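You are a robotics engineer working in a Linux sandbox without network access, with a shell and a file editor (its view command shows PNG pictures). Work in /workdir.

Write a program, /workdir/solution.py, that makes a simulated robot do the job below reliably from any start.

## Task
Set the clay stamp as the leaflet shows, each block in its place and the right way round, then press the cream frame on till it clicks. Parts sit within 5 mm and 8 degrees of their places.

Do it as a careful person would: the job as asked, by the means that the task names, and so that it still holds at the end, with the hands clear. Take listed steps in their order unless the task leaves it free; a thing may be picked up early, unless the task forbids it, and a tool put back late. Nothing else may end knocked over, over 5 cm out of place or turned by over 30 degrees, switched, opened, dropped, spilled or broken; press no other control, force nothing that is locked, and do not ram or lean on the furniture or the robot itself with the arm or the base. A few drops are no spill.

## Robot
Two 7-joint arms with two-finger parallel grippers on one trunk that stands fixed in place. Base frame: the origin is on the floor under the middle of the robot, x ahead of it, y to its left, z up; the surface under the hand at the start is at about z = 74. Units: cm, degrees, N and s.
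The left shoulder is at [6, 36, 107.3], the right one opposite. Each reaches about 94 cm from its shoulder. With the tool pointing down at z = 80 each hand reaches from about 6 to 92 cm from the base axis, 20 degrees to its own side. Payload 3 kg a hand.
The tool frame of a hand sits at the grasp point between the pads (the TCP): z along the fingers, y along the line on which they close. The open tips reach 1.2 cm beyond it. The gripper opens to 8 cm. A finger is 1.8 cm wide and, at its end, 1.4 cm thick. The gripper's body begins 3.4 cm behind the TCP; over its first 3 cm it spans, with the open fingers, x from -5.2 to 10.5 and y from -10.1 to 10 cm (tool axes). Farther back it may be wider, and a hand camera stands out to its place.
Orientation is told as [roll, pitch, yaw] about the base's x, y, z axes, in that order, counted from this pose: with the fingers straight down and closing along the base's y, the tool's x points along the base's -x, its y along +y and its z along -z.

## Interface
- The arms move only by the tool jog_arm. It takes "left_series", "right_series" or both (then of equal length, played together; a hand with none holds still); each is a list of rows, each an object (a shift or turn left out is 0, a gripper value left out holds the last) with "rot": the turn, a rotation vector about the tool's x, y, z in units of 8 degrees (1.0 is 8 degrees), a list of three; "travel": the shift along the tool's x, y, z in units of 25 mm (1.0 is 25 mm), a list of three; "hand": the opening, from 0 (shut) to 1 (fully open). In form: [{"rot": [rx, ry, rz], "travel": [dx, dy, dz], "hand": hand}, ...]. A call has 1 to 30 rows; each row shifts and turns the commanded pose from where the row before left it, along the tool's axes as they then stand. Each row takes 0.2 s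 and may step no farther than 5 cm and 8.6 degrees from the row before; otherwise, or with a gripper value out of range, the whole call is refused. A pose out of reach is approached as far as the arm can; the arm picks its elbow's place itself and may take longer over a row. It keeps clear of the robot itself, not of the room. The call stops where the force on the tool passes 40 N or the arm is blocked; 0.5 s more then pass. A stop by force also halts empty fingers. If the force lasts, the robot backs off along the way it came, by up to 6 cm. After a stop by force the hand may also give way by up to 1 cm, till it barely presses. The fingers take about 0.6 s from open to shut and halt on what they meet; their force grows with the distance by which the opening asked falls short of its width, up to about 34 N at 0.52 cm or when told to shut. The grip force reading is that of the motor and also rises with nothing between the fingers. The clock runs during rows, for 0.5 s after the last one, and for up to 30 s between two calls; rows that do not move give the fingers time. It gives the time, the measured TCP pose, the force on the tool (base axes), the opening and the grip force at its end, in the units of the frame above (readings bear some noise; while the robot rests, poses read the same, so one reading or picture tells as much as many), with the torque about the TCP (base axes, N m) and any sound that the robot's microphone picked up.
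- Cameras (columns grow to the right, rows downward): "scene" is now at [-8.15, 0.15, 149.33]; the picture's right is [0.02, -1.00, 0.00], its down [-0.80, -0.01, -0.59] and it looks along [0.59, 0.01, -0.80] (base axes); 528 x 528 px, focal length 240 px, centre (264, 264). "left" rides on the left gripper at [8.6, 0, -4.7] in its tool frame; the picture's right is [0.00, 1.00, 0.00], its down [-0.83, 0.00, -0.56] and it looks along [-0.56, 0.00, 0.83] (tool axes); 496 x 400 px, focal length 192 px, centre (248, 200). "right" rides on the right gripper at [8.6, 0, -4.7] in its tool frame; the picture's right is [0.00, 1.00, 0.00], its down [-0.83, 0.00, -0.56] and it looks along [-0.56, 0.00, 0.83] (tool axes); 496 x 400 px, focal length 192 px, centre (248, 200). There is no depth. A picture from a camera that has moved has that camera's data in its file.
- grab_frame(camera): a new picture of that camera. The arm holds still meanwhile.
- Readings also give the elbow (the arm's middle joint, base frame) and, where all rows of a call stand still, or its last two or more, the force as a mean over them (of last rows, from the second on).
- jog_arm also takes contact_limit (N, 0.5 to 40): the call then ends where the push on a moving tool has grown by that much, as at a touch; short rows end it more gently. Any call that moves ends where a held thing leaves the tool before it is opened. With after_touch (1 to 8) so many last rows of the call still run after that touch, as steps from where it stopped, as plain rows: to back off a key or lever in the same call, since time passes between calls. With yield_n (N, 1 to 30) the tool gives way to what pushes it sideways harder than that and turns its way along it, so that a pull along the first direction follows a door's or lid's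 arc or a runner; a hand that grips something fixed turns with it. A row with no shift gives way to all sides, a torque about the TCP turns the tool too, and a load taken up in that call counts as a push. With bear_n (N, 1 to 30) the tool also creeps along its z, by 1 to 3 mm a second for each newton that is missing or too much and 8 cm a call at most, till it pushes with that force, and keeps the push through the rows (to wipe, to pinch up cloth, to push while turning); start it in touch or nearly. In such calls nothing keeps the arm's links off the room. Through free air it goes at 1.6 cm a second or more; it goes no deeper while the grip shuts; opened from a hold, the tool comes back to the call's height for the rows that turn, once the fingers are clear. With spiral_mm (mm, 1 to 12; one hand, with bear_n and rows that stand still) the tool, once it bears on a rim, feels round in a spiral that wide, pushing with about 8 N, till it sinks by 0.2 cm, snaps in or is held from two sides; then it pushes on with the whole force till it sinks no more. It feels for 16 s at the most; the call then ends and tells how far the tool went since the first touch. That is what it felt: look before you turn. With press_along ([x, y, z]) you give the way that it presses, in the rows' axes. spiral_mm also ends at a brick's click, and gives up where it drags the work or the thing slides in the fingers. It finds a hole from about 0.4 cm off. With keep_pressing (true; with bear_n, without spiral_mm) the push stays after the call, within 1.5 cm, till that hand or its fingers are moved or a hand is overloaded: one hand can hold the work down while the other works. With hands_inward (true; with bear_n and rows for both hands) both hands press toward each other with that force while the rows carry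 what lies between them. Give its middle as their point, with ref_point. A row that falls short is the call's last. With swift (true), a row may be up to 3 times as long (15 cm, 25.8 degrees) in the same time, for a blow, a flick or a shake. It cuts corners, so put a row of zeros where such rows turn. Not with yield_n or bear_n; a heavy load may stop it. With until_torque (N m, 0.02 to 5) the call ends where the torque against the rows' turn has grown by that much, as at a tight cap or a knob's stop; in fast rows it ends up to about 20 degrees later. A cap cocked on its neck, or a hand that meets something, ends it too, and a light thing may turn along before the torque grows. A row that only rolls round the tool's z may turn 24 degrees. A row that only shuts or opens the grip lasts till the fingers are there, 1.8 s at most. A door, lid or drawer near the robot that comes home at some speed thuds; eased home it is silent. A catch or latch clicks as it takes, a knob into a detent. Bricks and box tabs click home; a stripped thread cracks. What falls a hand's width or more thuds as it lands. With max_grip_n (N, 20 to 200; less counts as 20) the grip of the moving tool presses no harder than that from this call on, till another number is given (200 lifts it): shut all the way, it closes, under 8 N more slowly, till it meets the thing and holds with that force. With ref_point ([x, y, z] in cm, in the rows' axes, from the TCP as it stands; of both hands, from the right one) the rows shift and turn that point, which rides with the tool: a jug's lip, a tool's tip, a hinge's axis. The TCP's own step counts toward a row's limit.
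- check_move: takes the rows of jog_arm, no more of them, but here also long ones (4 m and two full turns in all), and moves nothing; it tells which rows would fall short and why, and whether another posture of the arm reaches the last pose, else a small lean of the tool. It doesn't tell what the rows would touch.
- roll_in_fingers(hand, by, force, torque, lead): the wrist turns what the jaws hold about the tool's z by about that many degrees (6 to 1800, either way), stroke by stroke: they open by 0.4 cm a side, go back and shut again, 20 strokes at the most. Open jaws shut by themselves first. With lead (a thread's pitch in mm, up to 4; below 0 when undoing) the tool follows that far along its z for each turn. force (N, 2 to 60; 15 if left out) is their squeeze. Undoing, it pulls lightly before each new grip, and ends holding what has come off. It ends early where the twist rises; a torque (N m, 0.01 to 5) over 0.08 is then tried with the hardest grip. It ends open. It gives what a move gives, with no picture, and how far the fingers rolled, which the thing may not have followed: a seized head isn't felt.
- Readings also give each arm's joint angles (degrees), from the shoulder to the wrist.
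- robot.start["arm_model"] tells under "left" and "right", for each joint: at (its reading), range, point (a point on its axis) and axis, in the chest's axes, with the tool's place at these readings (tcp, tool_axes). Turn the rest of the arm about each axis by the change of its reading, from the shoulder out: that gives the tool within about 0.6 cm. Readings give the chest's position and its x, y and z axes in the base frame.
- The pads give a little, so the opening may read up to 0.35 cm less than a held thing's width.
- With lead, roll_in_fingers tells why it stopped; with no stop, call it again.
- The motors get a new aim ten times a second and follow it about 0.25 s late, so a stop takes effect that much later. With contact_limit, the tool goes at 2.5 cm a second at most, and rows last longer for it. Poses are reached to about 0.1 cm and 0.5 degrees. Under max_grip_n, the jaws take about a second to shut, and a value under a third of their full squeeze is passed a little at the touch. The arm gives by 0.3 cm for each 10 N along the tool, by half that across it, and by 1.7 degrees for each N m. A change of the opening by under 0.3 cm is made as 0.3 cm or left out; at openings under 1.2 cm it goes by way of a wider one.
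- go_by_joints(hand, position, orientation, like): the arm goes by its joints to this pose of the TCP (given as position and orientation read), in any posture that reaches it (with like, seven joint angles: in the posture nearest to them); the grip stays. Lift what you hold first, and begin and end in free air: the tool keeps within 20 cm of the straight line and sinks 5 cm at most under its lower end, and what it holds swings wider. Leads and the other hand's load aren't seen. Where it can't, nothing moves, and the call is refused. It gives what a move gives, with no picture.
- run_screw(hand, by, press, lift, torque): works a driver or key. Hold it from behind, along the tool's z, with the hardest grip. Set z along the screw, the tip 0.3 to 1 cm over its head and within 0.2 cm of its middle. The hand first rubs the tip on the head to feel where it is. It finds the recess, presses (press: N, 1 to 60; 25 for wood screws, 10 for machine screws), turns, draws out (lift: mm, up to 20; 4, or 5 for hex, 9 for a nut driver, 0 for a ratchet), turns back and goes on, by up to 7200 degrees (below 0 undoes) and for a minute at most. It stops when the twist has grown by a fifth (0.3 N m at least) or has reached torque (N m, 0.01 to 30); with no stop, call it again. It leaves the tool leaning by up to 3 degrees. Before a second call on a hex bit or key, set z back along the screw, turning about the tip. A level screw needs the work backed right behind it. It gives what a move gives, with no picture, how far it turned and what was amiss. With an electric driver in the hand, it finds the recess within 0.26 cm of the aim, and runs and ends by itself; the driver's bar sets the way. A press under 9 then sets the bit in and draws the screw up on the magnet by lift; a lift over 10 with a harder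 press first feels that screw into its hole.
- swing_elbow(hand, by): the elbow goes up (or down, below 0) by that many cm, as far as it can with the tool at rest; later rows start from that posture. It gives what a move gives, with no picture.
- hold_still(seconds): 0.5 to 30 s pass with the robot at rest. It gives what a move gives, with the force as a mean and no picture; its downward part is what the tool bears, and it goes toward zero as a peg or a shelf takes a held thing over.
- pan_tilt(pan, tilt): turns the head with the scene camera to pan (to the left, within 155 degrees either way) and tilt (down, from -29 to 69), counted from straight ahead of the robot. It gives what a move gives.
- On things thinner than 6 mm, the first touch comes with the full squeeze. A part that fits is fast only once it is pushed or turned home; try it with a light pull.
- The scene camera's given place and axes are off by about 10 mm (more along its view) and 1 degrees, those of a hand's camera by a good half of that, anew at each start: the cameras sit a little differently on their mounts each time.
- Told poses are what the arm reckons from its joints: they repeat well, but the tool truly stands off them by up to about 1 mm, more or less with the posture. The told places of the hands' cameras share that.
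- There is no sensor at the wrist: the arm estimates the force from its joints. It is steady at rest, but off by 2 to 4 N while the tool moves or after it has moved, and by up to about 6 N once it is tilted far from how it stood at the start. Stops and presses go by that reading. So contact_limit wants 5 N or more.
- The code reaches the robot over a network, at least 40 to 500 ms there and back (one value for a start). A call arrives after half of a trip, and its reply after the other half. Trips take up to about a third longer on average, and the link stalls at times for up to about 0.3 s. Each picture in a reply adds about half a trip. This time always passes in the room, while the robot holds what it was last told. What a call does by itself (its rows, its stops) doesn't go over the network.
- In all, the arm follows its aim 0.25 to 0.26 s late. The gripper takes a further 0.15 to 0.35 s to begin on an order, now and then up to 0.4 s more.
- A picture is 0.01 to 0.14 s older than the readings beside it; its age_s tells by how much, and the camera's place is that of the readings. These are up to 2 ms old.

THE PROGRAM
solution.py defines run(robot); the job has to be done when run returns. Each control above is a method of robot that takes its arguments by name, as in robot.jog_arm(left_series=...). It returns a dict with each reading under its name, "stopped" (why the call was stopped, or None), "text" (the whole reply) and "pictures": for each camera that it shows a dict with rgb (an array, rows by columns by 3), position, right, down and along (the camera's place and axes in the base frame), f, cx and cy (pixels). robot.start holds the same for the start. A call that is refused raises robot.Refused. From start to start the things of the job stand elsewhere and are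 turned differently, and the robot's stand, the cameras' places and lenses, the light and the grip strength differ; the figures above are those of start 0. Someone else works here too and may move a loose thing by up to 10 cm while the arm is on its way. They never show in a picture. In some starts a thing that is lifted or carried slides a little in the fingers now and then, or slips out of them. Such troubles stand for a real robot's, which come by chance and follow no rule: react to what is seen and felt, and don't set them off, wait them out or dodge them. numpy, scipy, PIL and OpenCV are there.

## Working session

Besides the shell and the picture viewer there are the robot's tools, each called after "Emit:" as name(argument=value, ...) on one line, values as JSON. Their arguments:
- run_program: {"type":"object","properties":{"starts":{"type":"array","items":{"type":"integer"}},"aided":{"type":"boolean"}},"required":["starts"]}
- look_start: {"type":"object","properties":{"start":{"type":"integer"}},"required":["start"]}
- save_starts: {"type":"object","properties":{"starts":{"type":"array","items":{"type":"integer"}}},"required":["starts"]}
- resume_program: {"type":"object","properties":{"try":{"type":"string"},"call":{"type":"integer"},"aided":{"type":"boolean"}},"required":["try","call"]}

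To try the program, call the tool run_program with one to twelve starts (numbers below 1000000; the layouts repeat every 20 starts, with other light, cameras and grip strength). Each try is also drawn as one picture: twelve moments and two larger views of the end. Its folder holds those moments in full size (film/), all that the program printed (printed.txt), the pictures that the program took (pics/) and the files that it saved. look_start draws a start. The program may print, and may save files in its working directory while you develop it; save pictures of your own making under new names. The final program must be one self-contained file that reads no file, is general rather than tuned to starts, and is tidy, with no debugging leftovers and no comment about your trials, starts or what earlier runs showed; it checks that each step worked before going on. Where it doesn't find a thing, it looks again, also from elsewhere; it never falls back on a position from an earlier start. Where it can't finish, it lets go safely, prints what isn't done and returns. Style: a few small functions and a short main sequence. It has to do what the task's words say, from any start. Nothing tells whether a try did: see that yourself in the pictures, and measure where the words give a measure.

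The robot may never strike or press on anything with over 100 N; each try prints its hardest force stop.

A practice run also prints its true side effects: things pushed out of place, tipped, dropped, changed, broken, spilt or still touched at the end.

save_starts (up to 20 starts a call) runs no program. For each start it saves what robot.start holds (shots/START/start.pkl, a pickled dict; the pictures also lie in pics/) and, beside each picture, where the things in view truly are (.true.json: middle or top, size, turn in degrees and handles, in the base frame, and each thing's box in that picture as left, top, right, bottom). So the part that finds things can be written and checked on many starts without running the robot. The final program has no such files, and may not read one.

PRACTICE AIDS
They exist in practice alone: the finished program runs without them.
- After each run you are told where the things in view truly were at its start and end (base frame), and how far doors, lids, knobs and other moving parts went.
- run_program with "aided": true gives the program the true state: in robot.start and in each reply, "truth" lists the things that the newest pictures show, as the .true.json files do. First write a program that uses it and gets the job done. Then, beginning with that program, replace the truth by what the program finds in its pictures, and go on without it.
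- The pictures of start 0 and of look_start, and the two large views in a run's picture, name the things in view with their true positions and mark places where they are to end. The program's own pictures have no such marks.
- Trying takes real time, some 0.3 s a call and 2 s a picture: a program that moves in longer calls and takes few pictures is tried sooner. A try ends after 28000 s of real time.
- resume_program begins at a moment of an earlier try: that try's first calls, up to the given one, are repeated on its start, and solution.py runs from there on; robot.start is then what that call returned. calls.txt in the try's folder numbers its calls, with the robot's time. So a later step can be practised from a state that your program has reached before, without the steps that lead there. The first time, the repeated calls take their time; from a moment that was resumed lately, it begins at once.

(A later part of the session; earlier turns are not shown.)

```bash
cd /workdir; cat act.py
```

```text
from see import *  # dev
def note(*a, **k): pass  # dev


# ---------------------------------------------------------------- the arms

DOWN = np.diag([-1.0, 1, -1, 1])
HAND = np.vstack([grid((-2.2, 2.2), np.linspace(-10.1, 10.1, 15), [-3.4]), grid((-5.2, 9), (-1.7, 0, 1.7), [-4.6]),
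                  box(.1, 1.6, -7, -6, x=10.5), box(3, 10.3, -10, -6)])
FINGER = np.vstack([grid((-.93, 0, .93), (0, .7, 1.4), (1.2, 0)), grid((-1, 0, 1), (1.6, 2.6), [-2])])


class Trouble(Exception):
    """A step did not work out."""


def raised(T, by):
    return shift(z=by) @ T


def heading(T):
    return np.degrees(np.arctan2(-T[0, 1], T[1, 1]))


def lean(T):
    return np.degrees(np.arccos(min(abs(T[2, 2]), 1)))


def outline(corners):
    """Points all over the middle plane of a box."""
    return grid(*(np.linspace(a, b, int(b - a) + 2) for a, b in zip(corners[0, :2], corners[-1, :2])), [corners[-1, 2] / 2])


def wrap(angle):
    return (angle + 180) % 360 - 180


def apart(A, B):
    """The distance and the angle between two poses."""
    return norm(A[:3, 3] - B[:3, 3]), np.degrees(Rotation.from_matrix(A[:3, :3].T @ B[:3, :3]).magnitude())


def clearance(points, solids):
    """How far the points stay outside all these solids."""
    return min(np.maximum(corners.min(0) - local, local - corners.max(0)).max(1).min()
               for place, boxes in solids for local in [apply(inv(place), points)] for corners in boxes)


class Arm:
    def __init__(self, robot, name, side):
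        self.robot, self.name, self.side, self.reading = robot, name, side, robot.start
        self.shoulder = np.array([6, 36 * side, 107.3])
        self.home = shift(40, 42 * side, 100) @ DOWN
        self.aim, self.mounts, self.load, self.clicked = self.tool(), None, None, False

    def read(self, key):
        return self.reading[f"{self.name}_{key}"]

    def tool(self):
        return pose(self.read("position"), self.read("orientation")) @ DOWN

    def twist(self, T):
        """How far the last joint stands from the middle of its range."""
        x, y, _ = T[:3, 3] - self.shoulder
        return wrap(heading(T) - np.degrees(np.arctan2(y, x)) + 45 * self.side)

    def strain(self, T):
        """A cost for holding the tool at this pose; infinite if it is out of reach."""
        wrist = apply(T, (0, 0, -20.7)) - self.shoulder
        along = wrist @ T[:3, 2]
        stretch, twist = np.hypot(along, np.sqrt(wrist @ wrist - along ** 2) - 8.8), abs(self.twist(T))
        if stretch > 70.3 or twist > 157:
            return np.inf
        return max(stretch - 64, 0) / 4 + max(twist - 120, 0) / 40

    def way(self, goals, step=4.5):
        """Poses from the present aim through the goals, turning the way round that the wrist allows."""
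        poses = [self.aim]
        for goal in goals:
            start = poses[-1]
            turn = self.twist(goal) - self.twist(start)
            turn += wrap(heading(goal) - heading(start) - turn)
            rest = Rotation.from_matrix((shift(yaw=turn) @ start)[:3, :3].T @ goal[:3, :3]).as_rotvec()
            count = int(max(apart(start, goal)[0] / step, (abs(turn) + np.degrees(norm(rest))) / 8)) + 1
            for t in np.arange(1, count + 1) / count:
                T = shift(yaw=turn * t) @ start
                T[:3, :3] = T[:3, :3] @ Rotation.from_rotvec(rest * t).as_matrix()
                T[:3, 3] = start[:3, 3] + t * (goal[:3, 3] - start[:3, 3])
                poses.append(T)
        return poses

    def jog(self, rows, **how):
        self.reading = self.robot.jog_arm(**{f"{self.name}_series": rows}, **how)
        self.clicked |= any(sound in str(self.reading.get("heard")) for sound in ("snap", "click"))
        return not self.reading["stopped"]

    def move(self, *goals, step=4.5, opening=None, **how):
        """Moves through the goals. Tells whether it got there; only a guarded move may end short."""
        poses = self.way(goals, step)
        rows = [{"travel": (d[:3, 3] / 2.5).tolist(),
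                 "rot": (Rotation.from_matrix(d[:3, :3]).as_rotvec(degrees=True) / 8).tolist()}
                for d in (inv(a) @ b for a, b in zip(poses, poses[1:]))]
        if opening:
            rows[0]["hand"] = opening / 8
        arrived = all(self.jog(rows[i:i + 30], **how) for i in range(0, len(rows), 30))
        distance, angle = apart(self.tool(), poses[-1])
        note("move", self.name, parts(poses[-1] @ DOWN), "err", parts(inv(poses[-1]) @ self.tool()), "F", self.read("force"), self.read("opening"), self.read("joint angles"), self.reading["stopped"], self.reading.get("heard"))  # dev
        arrived = arrived and distance < 1 and angle < 4
        self.aim = poses[-1] if arrived else self.tool()
        if not arrived and not how:
            raise Trouble(self.reading["stopped"] or "the hand fell short of its aim")
        return arrived

    def straighten(self):
        """At its home, brings the elbow back up if it has wandered."""
        if abs(self.read("joint angles")[2]) > 20:
            x, y, z, *turn = parts(self.home @ DOWN).tolist()
            self.reading = self.robot.go_by_joints(hand=self.name, position=[x, y, z], orientation=turn,
                                                   like=[-10 * self.side, -31, 0, 160, 0, 51, -10 * self.side])
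            self.aim = self.home
            note("straighten", self.read("joint angles"), parts(inv(self.home) @ self.tool()))  # dev

    def fingers(self, opening):
        self.jog([{"hand": opening / 8}])
        note("fingers", self.read("opening"), self.read("grip_force"), self.read("force"), self.reading["stopped"], self.reading.get("heard"))  # dev
        return self.read("opening")

    def picture(self):
        return self.robot.grab_frame(camera=self.name)["pictures"][self.name]

    def look(self):
        view = View(self.picture(), self.mounts, self.read("opening"))
        note("look", self.name, "tool-aim", parts(inv(self.aim) @ view.tool), "tool-reading", parts(inv(self.tool()) @ view.tool), view=view)  # dev
        self.aim = view.tool
        return view


# ---------------------------------------------------------------- what is known of the table

WORD = ["star", "O", "V", "I", "T", "A", "E", "R", "C", "star"]
ORDER = [9, 8, 7, 6, 5, 0, 1, 2, 3, 4]
SLOTS = [shift(x=np.sign(k - 4.5) * (8.18 - 1.78 * min(k, 9 - k)) if k != 4 else -.89, z=1.2) for k in range(10)]
SEAT = shift(z=2.1)
BLOCK_BOX, BED_BOX, FRAME_BOX = box(.89, 1.5, 0, 3.15), box(11.6, 3, 0, 2), box(11.6, 2.5, 0, 1.2)
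UPRIGHT = [np.eye(4)]
TIPPED = [shift(z=.89, pitch=90) @ shift(z=-1.5), shift(z=1.37, roll=98.5) @ shift(z=-1.5)]
ON_EDGE = [shift(z=.3, roll=roll, pitch=pitch) for roll, pitch in ((0, 15), (0, -15), (15, 0), (-15, 0))]
LOOKOUTS = [(50, 22, 103, 25), (66, 20, 102, 10), (58, 12, 98, -10)]


class Thing:
    """A loose part: its name, its pose and the box round it."""

    def __init__(self, name, place):
        self.name, self.place, self.box = name, place, FRAME_BOX if name == "frame" else BLOCK_BOX


class Scene:
    def __init__(self, robot):
        self.arms = [Arm(robot, "left", 1), Arm(robot, "right", -1)]
        self.leaflet = self.bed = self.frame = self.rest = None
        self.blocks, self.filled = [], set()
        self.dice = np.random.default_rng(0)

    def backdrop(self):
        return [(self.leaflet @ shift(roll=-25.1), [box(21, 4, 0, 29.3, y=4)])] if self.leaflet is not None else []

    def stamp(self):
        return [(self.bed, [BED_BOX]), *((self.bed @ SLOTS[k], [BLOCK_BOX]) for k in self.filled)]

    def solids(self, but):
        return self.backdrop() + self.stamp() + [(t.place, [t.box]) for t in (self.frame, *self.blocks) if t is not but]

    def travel(self, arm, goal, opening=None):
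        """Takes a hand to a pose in free air, round the leaflet and with the other hand out of the way."""
        for other in self.arms:
            if other is not arm and goal is not arm.home and apart(other.aim, other.home)[0] > 2:
                self.travel(other, other.home, 8)
        if abs(arm.read("joint angles")[2]) > 35 and arm.load is None and goal is not arm.home:
            self.travel(arm, arm.home)
        bulk = HAND if arm.load is None else np.vstack([HAND, apply(inv(arm.grip), arm.load.box)])
        goals = [goal]
        if self.backdrop() and min(clearance(apply(T, bulk), self.backdrop()) for T in arm.way(goals, 2)) < 0.2:
            goals = [shift(x=min(58 - T[0, 3], 0)) @ T for T in (arm.aim, goal)] + goals
        arm.move(*goals, step=3 if arm.load else 4.5, opening=opening)
        if goal is arm.home:
            arm.straighten()

    def reach(self, poses, opening):
        """Takes a hand to whichever of these poses is easiest. Gives its arm."""
        cost, arm, T = min(((arm.strain(T) + lean(T) / 8 + apart(arm.aim, T)[0] / 100, arm, T)
                            for arm in self.arms for T in poses if clearance(apply(T, HAND), self.backdrop()) > 0.5),
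                           key=lambda t: t[0], default=[np.inf] * 3)
        if cost == np.inf:
            raise Trouble("no hand can reach the bed")
        self.travel(arm, T, opening)
        return arm

    def look_at_bed(self, back):
        """Takes the bed's pose anew from a view across it, with the hand this far back from its middle."""
        view = self.reach([self.bed @ shift(z=10, yaw=turn) @ shift(x=0.15 * tilt - back, pitch=tilt) @ DOWN
                           for turn in (90, -90) for tilt in (0, -20)], 8).look()
        self.refit_bed(view)
        return view

    def frame_on_bed(self):
        rim = apply(self.frame.place, outline(FRAME_BOX))
        return len(self.filled) == 10 and clearance(rim, [(self.bed, [box(11.6, 3, 0, 9)])]) < 0.5

    def mask(self, view, bed):
        """Blanks out what could be mistaken for a loose block: the leaflet, the frame, the row and maybe the bed."""
        view.cover(self.leaflet, SHEET)
        view.cover(self.frame.place, FRAME_BOX)
        for place, (corners,) in self.stamp()[not bed:]:
            view.cover(place, corners)

    def sightings(self, view, name, spots, rests=UPRIGHT):
        """The poses and likenesses of a block seen at these spots, on the table, in the channel or on the bed."""
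        for spot, (floor, *extent) in itertools.product(spots, ((0, 11, 2.5), (1.2, 8.8, 0.8), (2, 12, 3.4))):
            middle = view.ground(view.pixels(spot), TABLE + floor + 1.5)
            if np.all(abs(apply(inv(self.bed), middle)[:2]) < extent) == (floor > 0):
                yield find_block(view, name, middle, rests)

    def survey(self):
        """Looks over the whole table and finds everything afresh."""
        views = []
        for arm in self.arms:
            pictures, tools = [], []
            for x, y, z, pitch in LOOKOUTS + self.dice.uniform(-2, 2, (3, 4)):
                self.travel(arm, shift(x, y * arm.side, z, pitch=pitch) @ DOWN, 8)
                pictures.append(arm.picture())
                tools.append(arm.tool())
            if arm.mounts is None:
                mounts, share = calibrate(pictures, tools)
                note("mount", *[parts(inv(CAMERA) @ m) for m in mounts], share, **{arm.name + "_mount": mounts})  # dev
                if share < 0.5:
                    raise Trouble(f"the {arm.name} camera does not show its fingers clearly")
                arm.mounts = mounts
            views += [View(picture, arm.mounts, 8) for picture in pictures]
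        self.leaflet, share = find_leaflet(views)
        note("leaflet", parts(self.leaflet), share)  # dev
        for view in views:
            view.cover(self.leaflet, SHEET)
        bed, frame = find_long_parts(views)
        self.frame = Thing("frame", fit(FRAME, frame, views, FRAME_SLACK)[0])
        note("frame", parts(self.frame.place))  # dev
        self.rest = self.frame.place if self.rest is None else self.rest
        if not self.frame_on_bed():
            self.bed = fit(BED, bed, views, FLAT_SLACK)[0]
            self.bed = stripe_side(self.look_at_bed(4), self.bed)
            note("bed", parts(self.bed))  # dev
            self.find_blocks(views, self.read_row())

    def find_blocks(self, views, close_view):
        """Finds the blocks that are still to be set, in views of the table and a close one of the bed."""
        self.blocks, wanted = [], [WORD[k] for k in ORDER if k not in self.filled]
        for view in (*views, close_view):
            self.mask(view, bed=view is not close_view)
        for name in dict.fromkeys(wanted):
            votes = [(place, likeness - 0.3 if view is not close_view else 3 * (likeness - 0.45))
                     for view in (*views, close_view) for place, likeness in self.sightings(view, name, patches(view, name))]
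            self.blocks += [Thing(name, place) for place in elect(votes)[:wanted.count(name)]]
        note("blocks", *[x for b in self.blocks for x in (b.name, parts(b.place)[[0, 1, 2, 5]])])  # dev

    def read_row(self):
        """Notes which places in the bed hold their block, the right way round. Gives the view."""
        view, filled = self.look_at_bed(-2), set()
        for k, name in enumerate(WORD):
            (match, x, y), (flipped, *_) = (read_sign(view, self.bed @ SLOTS[k] @ shift(yaw=yaw), name) for yaw in (0, 180))
            if match > max(0.45 if k in self.filled else 0.62, flipped - 0.05) and abs(x) < 0.43 and abs(y) < 0.52:
                filled.add(k)
            if match > .45 or k in self.filled: note("row", name, match, flipped, x, y, k in filled)  # dev
        self.filled = filled
        return view

    def refit_bed(self, view):
        bed, share = max((fit(BED, self.bed @ shift(x, y), [view], FLAT_SLACK, solids=self.stamp()[1:])
                          for x, y in grid((-.5, 0, .5), (-.5, 0, .5))), key=lambda t: t[1])
        note("refit bed", parts(inv(self.bed) @ bed), share)  # dev
        if share < 0.38:
            raise Trouble("the bed is not where it was")
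        self.bed = bed

    def refit_row(self, view):
        """Takes the bed's pose anew from the signs of the full row, seen lengthwise through the frame's window."""
        signs = [(slot[0, 3], *read_sign(view, self.bed @ slot, name)) for name, slot in zip(WORD, SLOTS) if name != "E"]
        note("signs", np.array(signs)[:, 1:].T.round(2).tolist())  # dev
        along, _, dx, dy = np.reshape([sign for sign in signs if sign[1] > 0.6], (-1, 4)).T
        if len(along) < 4:
            raise Trouble("the row is not where it was")
        slope, across = siegelslopes(dy, along)
        nearest = np.argsort(abs(along - apply(inv(self.bed), view.camera[:3, 3])[0]))[:4]
        note("refit by signs", dx[nearest].mean(), across, np.degrees(slope))  # dev
        self.bed = self.bed @ shift(dx[nearest].mean(), across, yaw=np.degrees(slope))


def elect(votes):
    """Merges weighted sightings that lie close together. Gives their poses, the best supported first."""
    found = []
    for place, _ in sorted(votes, key=lambda t: -t[1]):
        if all(apart(place, other)[0] > 2 for _, other in found):
            found.append((sum(max(weight, 0) for other, weight in votes if apart(place, other)[0] <= 2), place))
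    note("locate", *[f"{s:.2f}@{parts(p)[:3].round()}" for s, p in found if s > 0])  # dev
    return [place for support, place in sorted(found, key=lambda t: -t[0]) if support > 0.1]


# ---------------------------------------------------------------- choosing a grip

class Grip:
    """A way to hold a thing: the tool's pose on it, the width held and the opening to come down with."""

    def __init__(self, at, yaw, pitch, width, final, cost=0):
        self.tool = pose(at, (0, pitch, yaw)) @ DOWN
        self.width, self.opening, self.final, self.cost = width, width + (2 if width > 4 else 1.2), final, cost
        self.fingers = np.vstack([(FINGER + (0, self.opening / 2, 0)) * (1, side, 1) for side in (-1, 1)])


def tips(pitch):
    """How far under the TCP the fingers reach when the tool leans."""
    return 1.2 * np.cos(np.radians(pitch)) + 0.93 * abs(np.sin(np.radians(pitch)))


def block_grips(ahead):
    """Grips on a block that is to be slid this way along its x; the fingers stay behind its leading face."""
    for yaw, pitch in itertools.product((0, 90, 180, 270), (0, 15, -15, 30, -30, 42, -42)):
        across_y = yaw % 180 == 0
        yield Grip((-ahead * across_y * (0.2 + 0.012 * abs(pitch)), 0, 1.1 + tips(pitch)), yaw, pitch,
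                   2.4 if across_y else 1.78, across_y and abs(pitch) < 20)
    for yaw, pitch in itertools.product((0, 90, 180, 270), (48, -48)):
        yield Grip(apply(shift(z=1.65, pitch=pitch, yaw=yaw), (0, 0, 1)), yaw, pitch, 1.78 if yaw % 180 else 2.4, False)


def frame_grips():
    for yaw, along, pitch in itertools.product((0, 180), (1.5, 4, -2), (0, 12, -12, 25, -25)):
        for y, width in ((0, 5), (1.89, 1.22), (-1.89, 1.22)):
            yield Grip((along if yaw else -along, y, 0.15 + tips(pitch)), yaw, pitch, width, y == 0, abs(along - 1.5) / 2)


def grip_cost(arm, grip, place, solids):
    """The cost of holding a thing so at this pose; infinite if the hand can't be there."""
    T = place @ grip.tool
    cost = arm.strain(T) + lean(T) / 8 + grip.cost
    if cost < np.inf:
        hand, fingers = apply(T, HAND), apply(T, grip.fingers)
        room = min(clearance(hand, solids) - 0.4, hand[:, 2].min() - TABLE - 0.4, clearance(fingers, solids) + 0.05)
        cost = cost + 0.2 / (room + 0.1) if room > 0 and fingers[:, 2].min() > TABLE else np.inf
    return cost + apart(arm.aim, T)[0] / 200 + abs(arm.twist(T) - arm.twist(arm.aim)) / 600


def free_spots(scene, thing):
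    """Poses on the bare table, within easy reach, at which a thing can be set down; the nearest first."""
    solids, yaw, rim = scene.solids(thing) + [(scene.rest, [box(10, 4, -1, 1)])], heading(thing.place), outline(thing.box)
    spots = [shift(x, y, TABLE, yaw=yaw + turn) for x, y, turn in grid(range(42, 72, 4), range(-32, 33, 4), range(0, 360, 45))]
    spots.sort(key=lambda T: np.dot(apart(T, thing.place), (1, 0.1)))
    return (T for T in spots if clearance(apply(T, rim), solids) > 3.5)


def plan(scene, thing, grips, goal):
    """The arm, the grip and the thing's pose for the next move, and where to: the goal or else a better spot."""
    solids, holds = scene.solids(thing), list(itertools.product(scene.arms, grips))
    halves = [shift(yaw=yaw) for yaw in ((0, 180) if thing.name in ("frame", "star", "O", "I") else (0,))]
    picks = [(grip_cost(arm, grip, thing.place @ half, solids), arm, grip, half) for arm, grip in holds for half in halves]
    picks = sorted((pick for pick in picks if pick[0] < np.inf), key=lambda t: t[0])
    puts = {(arm, grip): grip_cost(arm, grip, goal, scene.backdrop()) for arm, grip in holds if grip.final}
    cost, arm, grip, half = min(((cost + puts.get((arm, grip), np.inf), arm, grip, half) for cost, arm, grip, half in picks),
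                                key=lambda t: t[0], default=[np.inf] * 4)
    if cost < np.inf:
        return arm, grip, thing.place @ half, goal
    easiest = sorted((hold for hold in puts if puts[hold] < np.inf), key=puts.get)[:4]
    handy = (spot for spot in free_spots(scene, thing)
             if any(arm.strain(spot @ half @ grip.tool) < 0.6 for arm, grip in easiest for half in halves))
    spots = list(itertools.islice(handy, 150))
    tilts = UPRIGHT + (ON_EDGE if thing is not scene.frame else [])
    for tilt, (_, arm, grip, half), spot in itertools.product(tilts, picks, spots):
        if grip_cost(arm, grip, spot @ tilt @ half, solids) < np.inf:
            return arm, grip, thing.place @ half, spot @ tilt @ half
    raise Trouble(f"no hand can take the {thing.name}")
```

```bash
cd /workdir; cat job.py; cat build.py devtail.py devdrop.py ed.py lg.sh
```

```text
from act import *  # dev


# ---------------------------------------------------------------- handling the parts

HOVER = 6.2
ATTEMPTS = 12


def sight(scene, arm, thing):
    """Looks at a thing from above and takes its exact pose, even if it has been moved."""
    view = arm.look()
    if thing is scene.frame:
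        thing.place, share = home_in(FRAME, thing.place, view, 1, FRAME_LEVELS, FRAME_SLACK)
        note("sight frame", parts(thing.place), share)  # dev
        if share < 0.45:
            raise Trouble("the frame is not where it was")
        return
    was = apply(thing.place, (0, 0, 1.5))
    scene.mask(view, bed=clearance([was], scene.stamp()[:1]) > 2.5)
    spots = [was, *(spot for spot in patches(view, thing.name) if 1 < norm(spot[:2] - was[:2]) < 13)]
    sightings = list(scene.sightings(view, thing.name, spots))
    if max((likeness for _, likeness in sightings), default=0) < 0.7:
        sightings += scene.sightings(view, thing.name, spots, TIPPED)
    place, likeness = max(sightings, key=lambda t: t[1], default=(None, 0))
    note("sight", thing.name, *[f"{l:.2f}@{parts(p).round(1)}" for p, l in sorted(sightings, key=lambda t: -t[1])[:2]])  # dev
    if likeness < 0.42:
        raise Trouble(f"the {thing.name} block is not where it was")
    thing.place = place


def take(scene, thing, grips, goal):
    """Grips a thing and lifts it. Gives the arm and the pose that the thing can be brought to."""
    seen_by = None
    for _ in range(5):
        arm, grip, place, to = plan(scene, thing, grips, goal)
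        hover = raised(place @ grip.tool, HOVER)
        note("plan", thing.name, arm.name, parts(grip.tool @ DOWN), "direct" if to is goal else parts(to))  # dev
        if arm is seen_by and np.all(np.less(apart(arm.aim, hover), (2, 25))):
            break
        scene.travel(arm, hover, grip.opening)
        sight(scene, arm, thing)
        seen_by = arm
    else:
        raise Trouble(f"no steady view of the {thing.name}")
    arm.move(raised(hover, -2), opening=grip.opening)
    if not arm.move(place @ grip.tool, step=0.5, contact_limit=9):
        raise Trouble(f"the fingers met something at the {thing.name}")
    if abs(arm.fingers(0) + 0.1 - grip.width) > 0.3:
        arm.fingers(grip.opening)
        raise Trouble(f"the fingers missed the {thing.name}")
    arm.load, arm.grip, arm.width = thing, grip.tool, arm.read("opening")
    arm.move(hover, step=2)
    return arm, to


def check_hold(arm):
    """Looks at what the hand holds and notes how it sits in the fingers."""
    if abs(arm.read("opening") - arm.width) > 0.3:
        raise Trouble(f"the {arm.load.name} left the fingers")
    view = arm.look()
    place = view.tool @ inv(arm.grip)
    if arm.load.name == "frame":
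        place, match = fit(FRAME, place, [view], (1, .1, .3, .5, 2, .3), (10, 6, 4, 3, 2))
        place = place if match > 0.4 else None
    else:
        place, match = held_block(view, place), 1
    if place is None:
        raise Trouble(f"the {arm.load.name} has shifted in the fingers")
    note("hold", arm.load.name, parts(arm.grip @ inv(view.tool) @ place), match)  # dev
    arm.grip = inv(place) @ view.tool
    return view


def release(arm):
    arm.load = None
    arm.fingers(arm.width + 1)
    arm.move(raised(arm.aim, HOVER), step=2)


def set_down(scene, arm, spot):
    scene.travel(arm, raised(spot @ arm.grip, HOVER))
    arm.move(raised(spot @ arm.grip, 0.05), step=0.3, contact_limit=7)
    place = arm.aim @ inv(arm.grip)
    arm.load.place = shift(*place[:2, 3], TABLE, yaw=heading(place))
    release(arm)


def fetch(scene, thing, grips, goal):
    """Gets a thing into a hand that can bring it to the goal, by way of a better spot if need be."""
    for _ in range(4):
        arm, to = take(scene, thing, grips, goal)
        if to is goal:
            return arm
        set_down(scene, arm, to)
    raise Trouble(f"found no grip to place the {thing.name} with")


def line_up(scene, arm, seat):
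    """Takes the bed's pose and the load's from one picture: from over the row for the frame, else from beside it."""
    T = seat @ arm.grip
    if arm.load is scene.frame:
        scene.travel(arm, raised(scene.bed @ T, 4.6))
        scene.refit_row(check_hold(arm))
    else:
        toward_camera, side = np.sign(T[0, 0]), np.sign(apply(inv(scene.bed), arm.shoulder)[1])
        scene.travel(arm, scene.bed @ shift(toward_camera * max(3 - toward_camera * T[0, 3], 0), 7 * side, 4.8) @ T)
        view = check_hold(arm)
        view.cover(view.tool @ inv(arm.grip), BLOCK_BOX)
        scene.refit_bed(view)


def lower_in(scene, arm, seat, short):
    """Lowers the load till it is at most this much short of a pose on the bed, feeling to the sides if it meets the rim."""
    for _ in range(3):
        line_up(scene, arm, seat)
        for aside in (0, 0.12, -0.12, 0.24, -0.24):
            goal = scene.bed @ shift(y=aside) @ seat @ arm.grip
            arm.move(raised(goal, short + 0.9 if aside else 4.8), step=3)
            arm.move(goal, step=0.3, contact_limit=8)
            note("lowered", aside, parts(inv(scene.bed @ seat) @ arm.tool() @ inv(arm.grip)))  # dev
            height = arm.aim[2, 3] - goal[2, 3]
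            if height < short:
                return
            if height > short + 0.6:
                break
        arm.look()  # dev
        arm.move(raised(arm.aim, 4.8 - height), step=2)
    raise Trouble(f"the {arm.load.name} did not go in")


def set_block(scene, k):
    """Lowers a block into the channel a little short of its place, then slides it up to its neighbour."""
    ahead = np.sign(k - 4.5) * (k != ORDER[-1])
    block = next((block for block in scene.blocks if block.name == WORD[k]), None)
    if block is None:
        raise Trouble(f"the {WORD[k]} block was not found")
    entry = SLOTS[k] @ shift(x=-0.55 * ahead, z=0.15)
    arm = fetch(scene, block, list(block_grips(ahead)), scene.bed @ entry)
    lower_in(scene, arm, entry, 0.3)
    for push in (5, 7, 9):
        short = -ahead * parts(inv(scene.bed @ SLOTS[k]) @ arm.aim @ inv(arm.grip))[0]
        if short > 0.25:
            arm.move(pose((short + 0.4) * ahead * scene.bed[:3, 0]) @ arm.aim, step=0.11, contact_limit=push)
            note("slid", k, parts(inv(scene.bed @ SLOTS[k]) @ arm.tool() @ inv(arm.grip)))  # dev
    release(arm)
    scene.blocks.remove(block)
    scene.filled.add(k)


def press(arm):
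    arm.move(raised(arm.aim, -3.2), step=0.11, contact_limit=32)
    note("press", arm.clicked, arm.tool()[2, 3])  # dev


def set_frame(scene):
    """Lowers the frame over the blocks on to the pins and presses it down."""
    arm = fetch(scene, scene.frame, list(frame_grips()), scene.bed @ SEAT)
    lower_in(scene, arm, SEAT, 1.1)
    press(arm)
    release(arm)


def press_home(scene):
    """Presses on the frame's rails with the fingertips, at one place after another, until it has clicked."""
    for along in (0, 5, -5, 0):
        if not any(arm.clicked for arm in scene.arms):
            over = [shift(along, z=10, yaw=yaw) @ shift(pitch=pitch) @ DOWN for yaw in (0, 180) for pitch in (0, 12, -12)]
            arm = scene.reach([scene.bed @ T for T in over], 3.1)
            hover = inv(scene.bed) @ arm.aim
            scene.refit_row(arm.look())
            arm.move(scene.bed @ hover, scene.bed @ raised(hover, -4.3), step=1.5)
            press(arm)
            arm.move(scene.bed @ hover, step=2)
    if not any(arm.clicked for arm in scene.arms):
        raise Trouble("the frame has not clicked")


def let_go(scene):
    """Raises the hands and puts down what they hold."""
    for arm in scene.arms:
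        if arm.aim[2, 3] < TABLE + 8:
            arm.move(raised(arm.aim, TABLE + 8.5 - arm.aim[2, 3]), step=2)
        if arm.load and abs(arm.read("opening") - arm.width) < 0.3:
            spot = next(T for T in free_spots(scene, arm.load) if arm.strain(T @ arm.grip) < np.inf)
            set_down(scene, arm, spot)
        arm.load = None


def set_stamp(scene):
    scene.survey()
    for k in ORDER:
        if k not in scene.filled:
            set_block(scene, k)
    if not scene.frame_on_bed():
        scene.read_row()
    if len(scene.filled) < 10:
        raise Trouble("the row is not right")
    if apart(scene.frame.place, scene.bed @ SEAT)[0] > 1.2:
        set_frame(scene)
    press_home(scene)


def run(robot):
    scene = Scene(robot)
    for _ in range(ATTEMPTS):
        try:
            let_go(scene)
            set_stamp(scene)
            break
        except (Trouble, robot.Refused) as trouble:
            print(trouble)
            note("TROUBLE", trouble)  # dev
            [arm.look() for arm in scene.arms if apart(arm.aim, arm.home)[0] > 3 and arm.mounts is not None]  # dev
    with contextlib.suppress(Trouble, robot.Refused):
        let_go(scene)
        for arm in scene.arms:
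            scene.travel(arm, arm.home, 8)
import sys, re
dev = 'final' not in sys.argv
out = []
for f in ('see.py', 'act.py', 'job.py'):
    for line in open(f).read().splitlines():
        if line.endswith('# dev') and (not dev or line.startswith(('from ', 'def note'))): continue
        out.append(line)
text = '\n'.join(out) + '\n' + (open('devtail.py').read() if dev else '')
if 'drop' in sys.argv:   # python build.py drop NAME...
    text = re.sub(r'ATTEMPTS = \d+', 'ATTEMPTS = 26', text).replace('print(trouble)', 'pass') + open('devdrop.py').read().replace('__ONLY__', repr(sys.argv[sys.argv.index('drop') + 1:]))
open('solution.py', 'w').write(text); compile(text, 'solution.py', 'exec'); print(len(text.splitlines()), 'lines', 'dev' if dev else 'final')


# ================================================================ development recorder
import pickle as _pickle, time as _time, traceback as _traceback
np.set_printoptions(suppress=True, linewidth=250, precision=2)
_calls, _notes, _log = [], [], None


def note(*a, view=None, **k):
    if _log:
        text = " ".join(f"{x:.2f}" if isinstance(x, (float, np.floating)) else str(x) for x in a)
        _log.write(f"[{len(_calls)}] {text}\n"); _log.flush()
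        _notes.append((len(_calls), a, k))


class _Recorder:
    def __init__(self, robot):
        self._robot, self.start, self.Refused = robot, robot.start, robot.Refused

    def __getattr__(self, name):
        def call(**k):
            try:
                reply = getattr(self._robot, name)(**k)
            except self.Refused as e:
                _calls.append((name, k, str(e))); raise
            keep = dict(reply)
            keep["pictures"] = {c: dict(p, rgb=cv2.imencode(".png", np.asarray(p["rgb"], np.uint8))[1]) for c, p in (reply.get("pictures") or {}).items()}
            _calls.append((name, k, keep))
            return reply
        return call


_run = run


def run(robot):
    global _log
    _log = open("log.txt", "w"); t0 = _time.process_time()
    try:
        _run(_Recorder(robot))
    except Exception:
        note(_traceback.format_exc()); print(_traceback.format_exc()[-400:])
    finally:
        note("cpu", _time.process_time() - t0)
        _pickle.dump(dict(start={k: v for k, v in robot.start.items() if k != "pictures"}, calls=_calls, notes=[(n, [x if not isinstance(x, Exception) else str(x) for x in a], k) for n, a, k in _notes]), open("record.pkl", "wb"))


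# ---- test only: let go of each part once, to practise the recovery
import sys as _sys
_move, _dropped, _rng = Arm.move, set(), np.random.default_rng()
_ONLY = __ONLY__


def _drop_move(self, *goals, **k):
    caller = _sys._getframe(1).f_code.co_name
    if self.load is not None and self.load.name in _ONLY and caller in ("lower_in", "travel"):
        key = (self.load.name, len(_sys._getframe(1).f_locals.get("scene", _sys._getframe(1).f_locals.get("self")).filled))
        if key not in _dropped and _rng.random() < (0.15 + 0.5 * (key[0] == "frame") if caller == "travel" else 1 if "contact_limit" in k else 0.65):
            _dropped.add(key)
            poses = self.way(goals, 0.5)
            _move(self, poses[int(_rng.uniform(0.3 if "contact_limit" not in k else 0, 0.8 if "contact_limit" in k else 1) * len(poses))], step=3)
            self.fingers(self.width + 0.8); self.fingers(0)
            note("DROP", key, caller, parts(self.aim @ inv(self.grip)))
            raise Trouble("test drop")
    return _move(self, *goals, **k)


Arm.move = _drop_move
def sub(f,*pairs):
    s=open(f).read()
    for a,b in pairs:
        assert s.count(a)==1,(f,a,s.count(a))
        s=s.replace(a,b)
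    open(f,'w').write(s)
def between(f,a,b,new):
    s=open(f).read(); i=s.index(a); j=s.index(b,i) if b else len(s)
    open(f,'w').write(s[:i]+new+s[j:])
#!/bin/bash
# usage: lg.sh run [from to]   compact log
f=$(ls -d /workdir/runs/$1 | tail -1)/log.txt
if [ -z "$2" ]; then grep -E '^\[[0-9]+\] (DROP|blocks|plan|hold|refit|lowered|signs|slid|TROUBLE|press|sight|cpu|row|Trace)|stopped' $f | sed -E 's/ err .*(stopped in row [0-9]+)[^:]*:(.{22}).*/ \1\2/; s/ +/ /g; s/\[ /[/g' | cut -c1-150
else awk -v a=$2 -v b=$3 '{n=substr($1,2)+0} n>=a && n<=b' $f | grep -v '] look' | sed -E 's/\[[-0-9., ]*\] None None//; s/ +/ /g; s/\[ /[/g' | cut -c1-${4:-230}; fi
```

```bash
cd /workdir; cat rec.py data2.py w9.py w4.py; ls runs
```

```text
from data2 import *
from job import *
import see, act, job
class Rec:
    def __init__(s, pat):
        s.dir=sorted(glob.glob(f'/workdir/runs/{pat}'))[-1]; d=pickle.load(open(s.dir+'/record.pkl','rb')); s.calls,s.notes,s.start=d['calls'],d['notes'],d['start']
        s.mounts={k[:-6]:v for _,_,kw in s.notes for k,v in kw.items() if k.endswith('_mount')}
        for side,m in s.mounts.items():
            if not isinstance(m,tuple):
                T=CAMERA.copy(); T[:3,3]=np.median([apply(inv(pose(c[2][side+'_position'],c[2][side+'_orientation'])@DOWN),s.calls[n-1][2]['pictures'][side]['position']) for n in s.pics() for c in [s.calls[n-2]] if s.calls[n-1][1]['camera']==side and c[0]=='jog_arm'],0); s.mounts[side]=(T,m)
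    def pic(s,n):
        name,k,r=s.calls[n-1]; side=k['camera']; p=r['pictures'][side]
        return side,dict(p,rgb=cv2.imdecode(p['rgb'],1))
    def opening(s,n,side):
        for name,k,r in s.calls[:n][::-1]:
            if isinstance(r,dict) and side+'_opening' in r: return r[side+'_opening']
    def view(s,n):
        side,p=s.pic(n); return View(p,s.mounts[side],s.opening(n,side))
    def at(s,word,n=None): return [(i,a,k) for i,a,k in s.notes if a and isinstance(a[0],str) and a[0].startswith(word) and n in(None,i)]
    def pics(s): return [i+1 for i,c in enumerate(s.calls) if c[0]=='grab_frame']
def label(im,t): 
    im=np.ascontiguousarray(im); cv2.putText(im,str(t),(4,16),0,.55,(0,0,0),3); cv2.putText(im,str(t),(4,16),0,.55,(255,255,255),1); return im
import pickle,glob,sys,time
from act import *
np.set_printoptions(suppress=True,linewidth=200,precision=2)
def survey(s): return pickle.load(open(glob.glob(f'/workdir/runs/00[56]_start{s}/explore.pkl')[0],'rb'))
def truth(d):
    th={}
    for r in d.values():
        for t in r['truth']: th[(t['name'],tuple(t['centre']))]=t
    return list(th.values())
def wrapto(a,m): return (a+m/2)%m-m/2
def sviews(d):
    vs=[];ms={}
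    for side in('left','right'):
        pics=[d[f'{side}_s{k}']['pictures'][side] for k in 'BCA']
        ms[side]=calibrate(pics,[pose(d[f'{side}_s{k}'][side+'_position'],d[f'{side}_s{k}'][side+'_orientation'])@DOWN if side+'_position' in d[f'{side}_s{k}'] else View(d[f'{side}_s{k}']['pictures'][side],(CAMERA,CAMERA),None).tool for k in 'BCA']); vs+=[View(p,ms[side][0],8) for p in pics]
    return vs,ms
def draw(v,items=(),k=2,crop=None,solids=(),mask=False):
    im=(255*(np.clip(v.rgb[...,::-1],0,255)/255)**.8)
    if mask: im[v.free==0]=im[v.free==0]*(1,.6,1)
    im=cv2.resize(im.astype(np.uint8),None,fx=k,fy=k,interpolation=cv2.INTER_CUBIC)
    for shape,place in items:
        if isinstance(shape,Shape): P=apply(place,shape.points); P=P[v.sees(P,[(place,shape.boxes),*solids])]
        else: P=apply(place,shape)
        for u,w in (v.pixels(P)+.5)*k-.5: cv2.circle(im,(int(round(u*8)),int(round(w*8))),6,(0,255,0),-1,cv2.LINE_AA,3)
    if crop is not None:
        c,(w,h)=crop; u,t=((v.pixels(np.array(c,float))+.5)*k); im=cv2.getRectSubPix(im,(w,h),(float(u),float(t)))
    return np.ascontiguousarray(im[::-1,::-1])
def sheet(ims,n,f='tmp/a.png'):
    ims=list(ims); ims+=[ims[0]*0]*(-len(ims)%n)
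    cv2.imwrite('/workdir/'+f,np.vstack([np.hstack(ims[i:i+n]) for i in range(0,len(ims),n)]))

def overlay(v,name,P,w=240):
    p=Patch(v,name,apply(P,(0,0,1.5))); k=w/p.size.max(); big=lambda a:cv2.resize(a,None,fx=k,fy=k,interpolation=cv2.INTER_CUBIC)
    (x,y),(a,b)=p.corner,p.size
    im=big((255*(np.clip(v.rgb[y:y+b,x:x+a,::-1],0,255)/255)**.7*(1-(1-p.valid[...,None])*(0,.25,0))).astype(np.uint8))
    e=(big(p.draw(P)[0])>.5).astype(np.uint8); im[(e-cv2.erode(e,np.ones((3,3))))>0]=(0,255,0)
    out=np.zeros((w,w,3),np.uint8); out[:im.shape[0],:im.shape[1]]=im[:w,:w]
    return np.ascontiguousarray(out[::-1,::-1])
from rec import *
class R: start=pickle.load(open('shots/0/start.pkl','rb'))
def scene_at(r,n):
    sc=Scene(R); last=lambda w:[a for i,a,k in r.notes if i<=n and a[0]==w][-1]
    sc.leaflet=shift(*last('leaflet')[1]); sc.bed=shift(*last('bed')[1]); sc.frame=Thing('frame',shift(*last('frame')[1])); sc.rest=sc.frame.place
    b=last('blocks')[1:]; sc.blocks=[Thing(nm,shift(*p[:3],yaw=p[3])) for nm,p in zip(b[::2],b[1::2])]
    return sc
if __name__=='__main__':
    r=Rec('014_start78'); sc=scene_at(r,121); t=sc.blocks[0]; t.place=shift(50.6,-27.4,75.6,98.5,0,154.9); sol=sc.solids(t)
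    for g in list(block_grips(1))[-8:]:
        T=t.place@g.tool
        if lean(T)<60 and T[2,2]<0: print(parts(g.tool@DOWN).round(),'lean',lean(T).round(),[(round(a.strain(T),1),round(a.twist(T))) for a in sc.arms],apply(T,HAND)[:,2].min()-74,apply(T,g.fingers)[:,2].min()-74,clearance(apply(T,HAND),sol),clearance(apply(T,g.fingers),sol))
    ims=[]
    for s in (63,73,65,78):
        r=Rec(f'014_start{s}'); n=r.at('blocks')[-1][0]; v=r.view(n); im,val=ink(v,'star')
        width = 2 * round(2.5 * v.focal / (v.camera[2, 3] - TABLE)) + 1
        th=cv2.morphologyEx(im, cv2.MORPH_TOPHAT, np.ones((width, width)))
        ims.append(np.hstack([np.clip(x*val/2,0,1)[::-1,::-1][170:300]*255 for x in (im,th)]).astype(np.uint8))
    sheet(ims,1)
from data2 import *
from act import *
class R: start=pickle.load(open('shots/0/start.pkl','rb'))
def chain(sc,b,grips,goal):
    o=''; p0=b.place
    for i in range(4):
        try: arm,grip,place,to=plan(sc,b,grips,goal)
        except Trouble: o+='X'; break
        o+=('D' if to is goal else 'R')+(str(round(lean(grip.tool))) if lean(grip.tool)>1 else '')
        if to is goal: break
        b.place=to
    b.place=p0; return o
for s in range(20):
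    d=survey(s); th=truth(d); g=lambda n:[t for t in th if n in t['name']][0]
    P=lambda t,z=74:shift(*t['centre'][:2],z,yaw=t['yaw'])
    sc=Scene(R); sc.leaflet=P(g('stamp leaf'))@shift(y=-9.65); sc.bed=P(g('bed')); t=g('keeper'); sc.frame=Thing('frame',P(t,t['centre'][2]-.6)); sc.rest=sc.frame.place
    sc.blocks=[Thing('A',P(t)) for t in th if 'block' in t['name']]
    line=''; t0=time.time()
    for b in sc.blocks:
        o=set()
        for k,fl in ((9,0),(0,180)):
            b.place=b.place@shift(yaw=fl); o.add(chain(sc,b,list(block_grips(1)),sc.bed@SLOTS[k]))
        if o-{'D'}: line+=' '+'/'.join(o-{'D'})
    sc.blocks=[]; sc.filled=set(range(10))
    print(s,line,'| frame',chain(sc,sc.frame,list(frame_grips()),sc.bed@SEAT),'%.1f'%(time.time()-t0))
002_start0
003_start0
004_start0
005_start0
005_start1
005_start2
005_start3
005_start4
005_start5
005_start6
005_start7
005_start8
005_start9
006_start10
006_start11
006_start12
006_start13
006_start14
006_start15
006_start16
006_start17
006_start18
006_start19
007_start0
008_start13
009_start13
010_start0
010_start13
011_start13
012_start23
012_start26
012_start29
012_start34
013_start40
013_start41
013_start42
013_start44
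013_start45
013_start47
013_start48
013_start50
013_start51
013_start54
014_start63
014_start65
014_start73
014_start78
```

```bash
cd /workdir; python build.py; mkdir -p tmp; cp see.py tmp/see_015.py; cp act.py tmp/act_015.py; cp job.py tmp/job_015.py
```

```text
1060 lines dev
```

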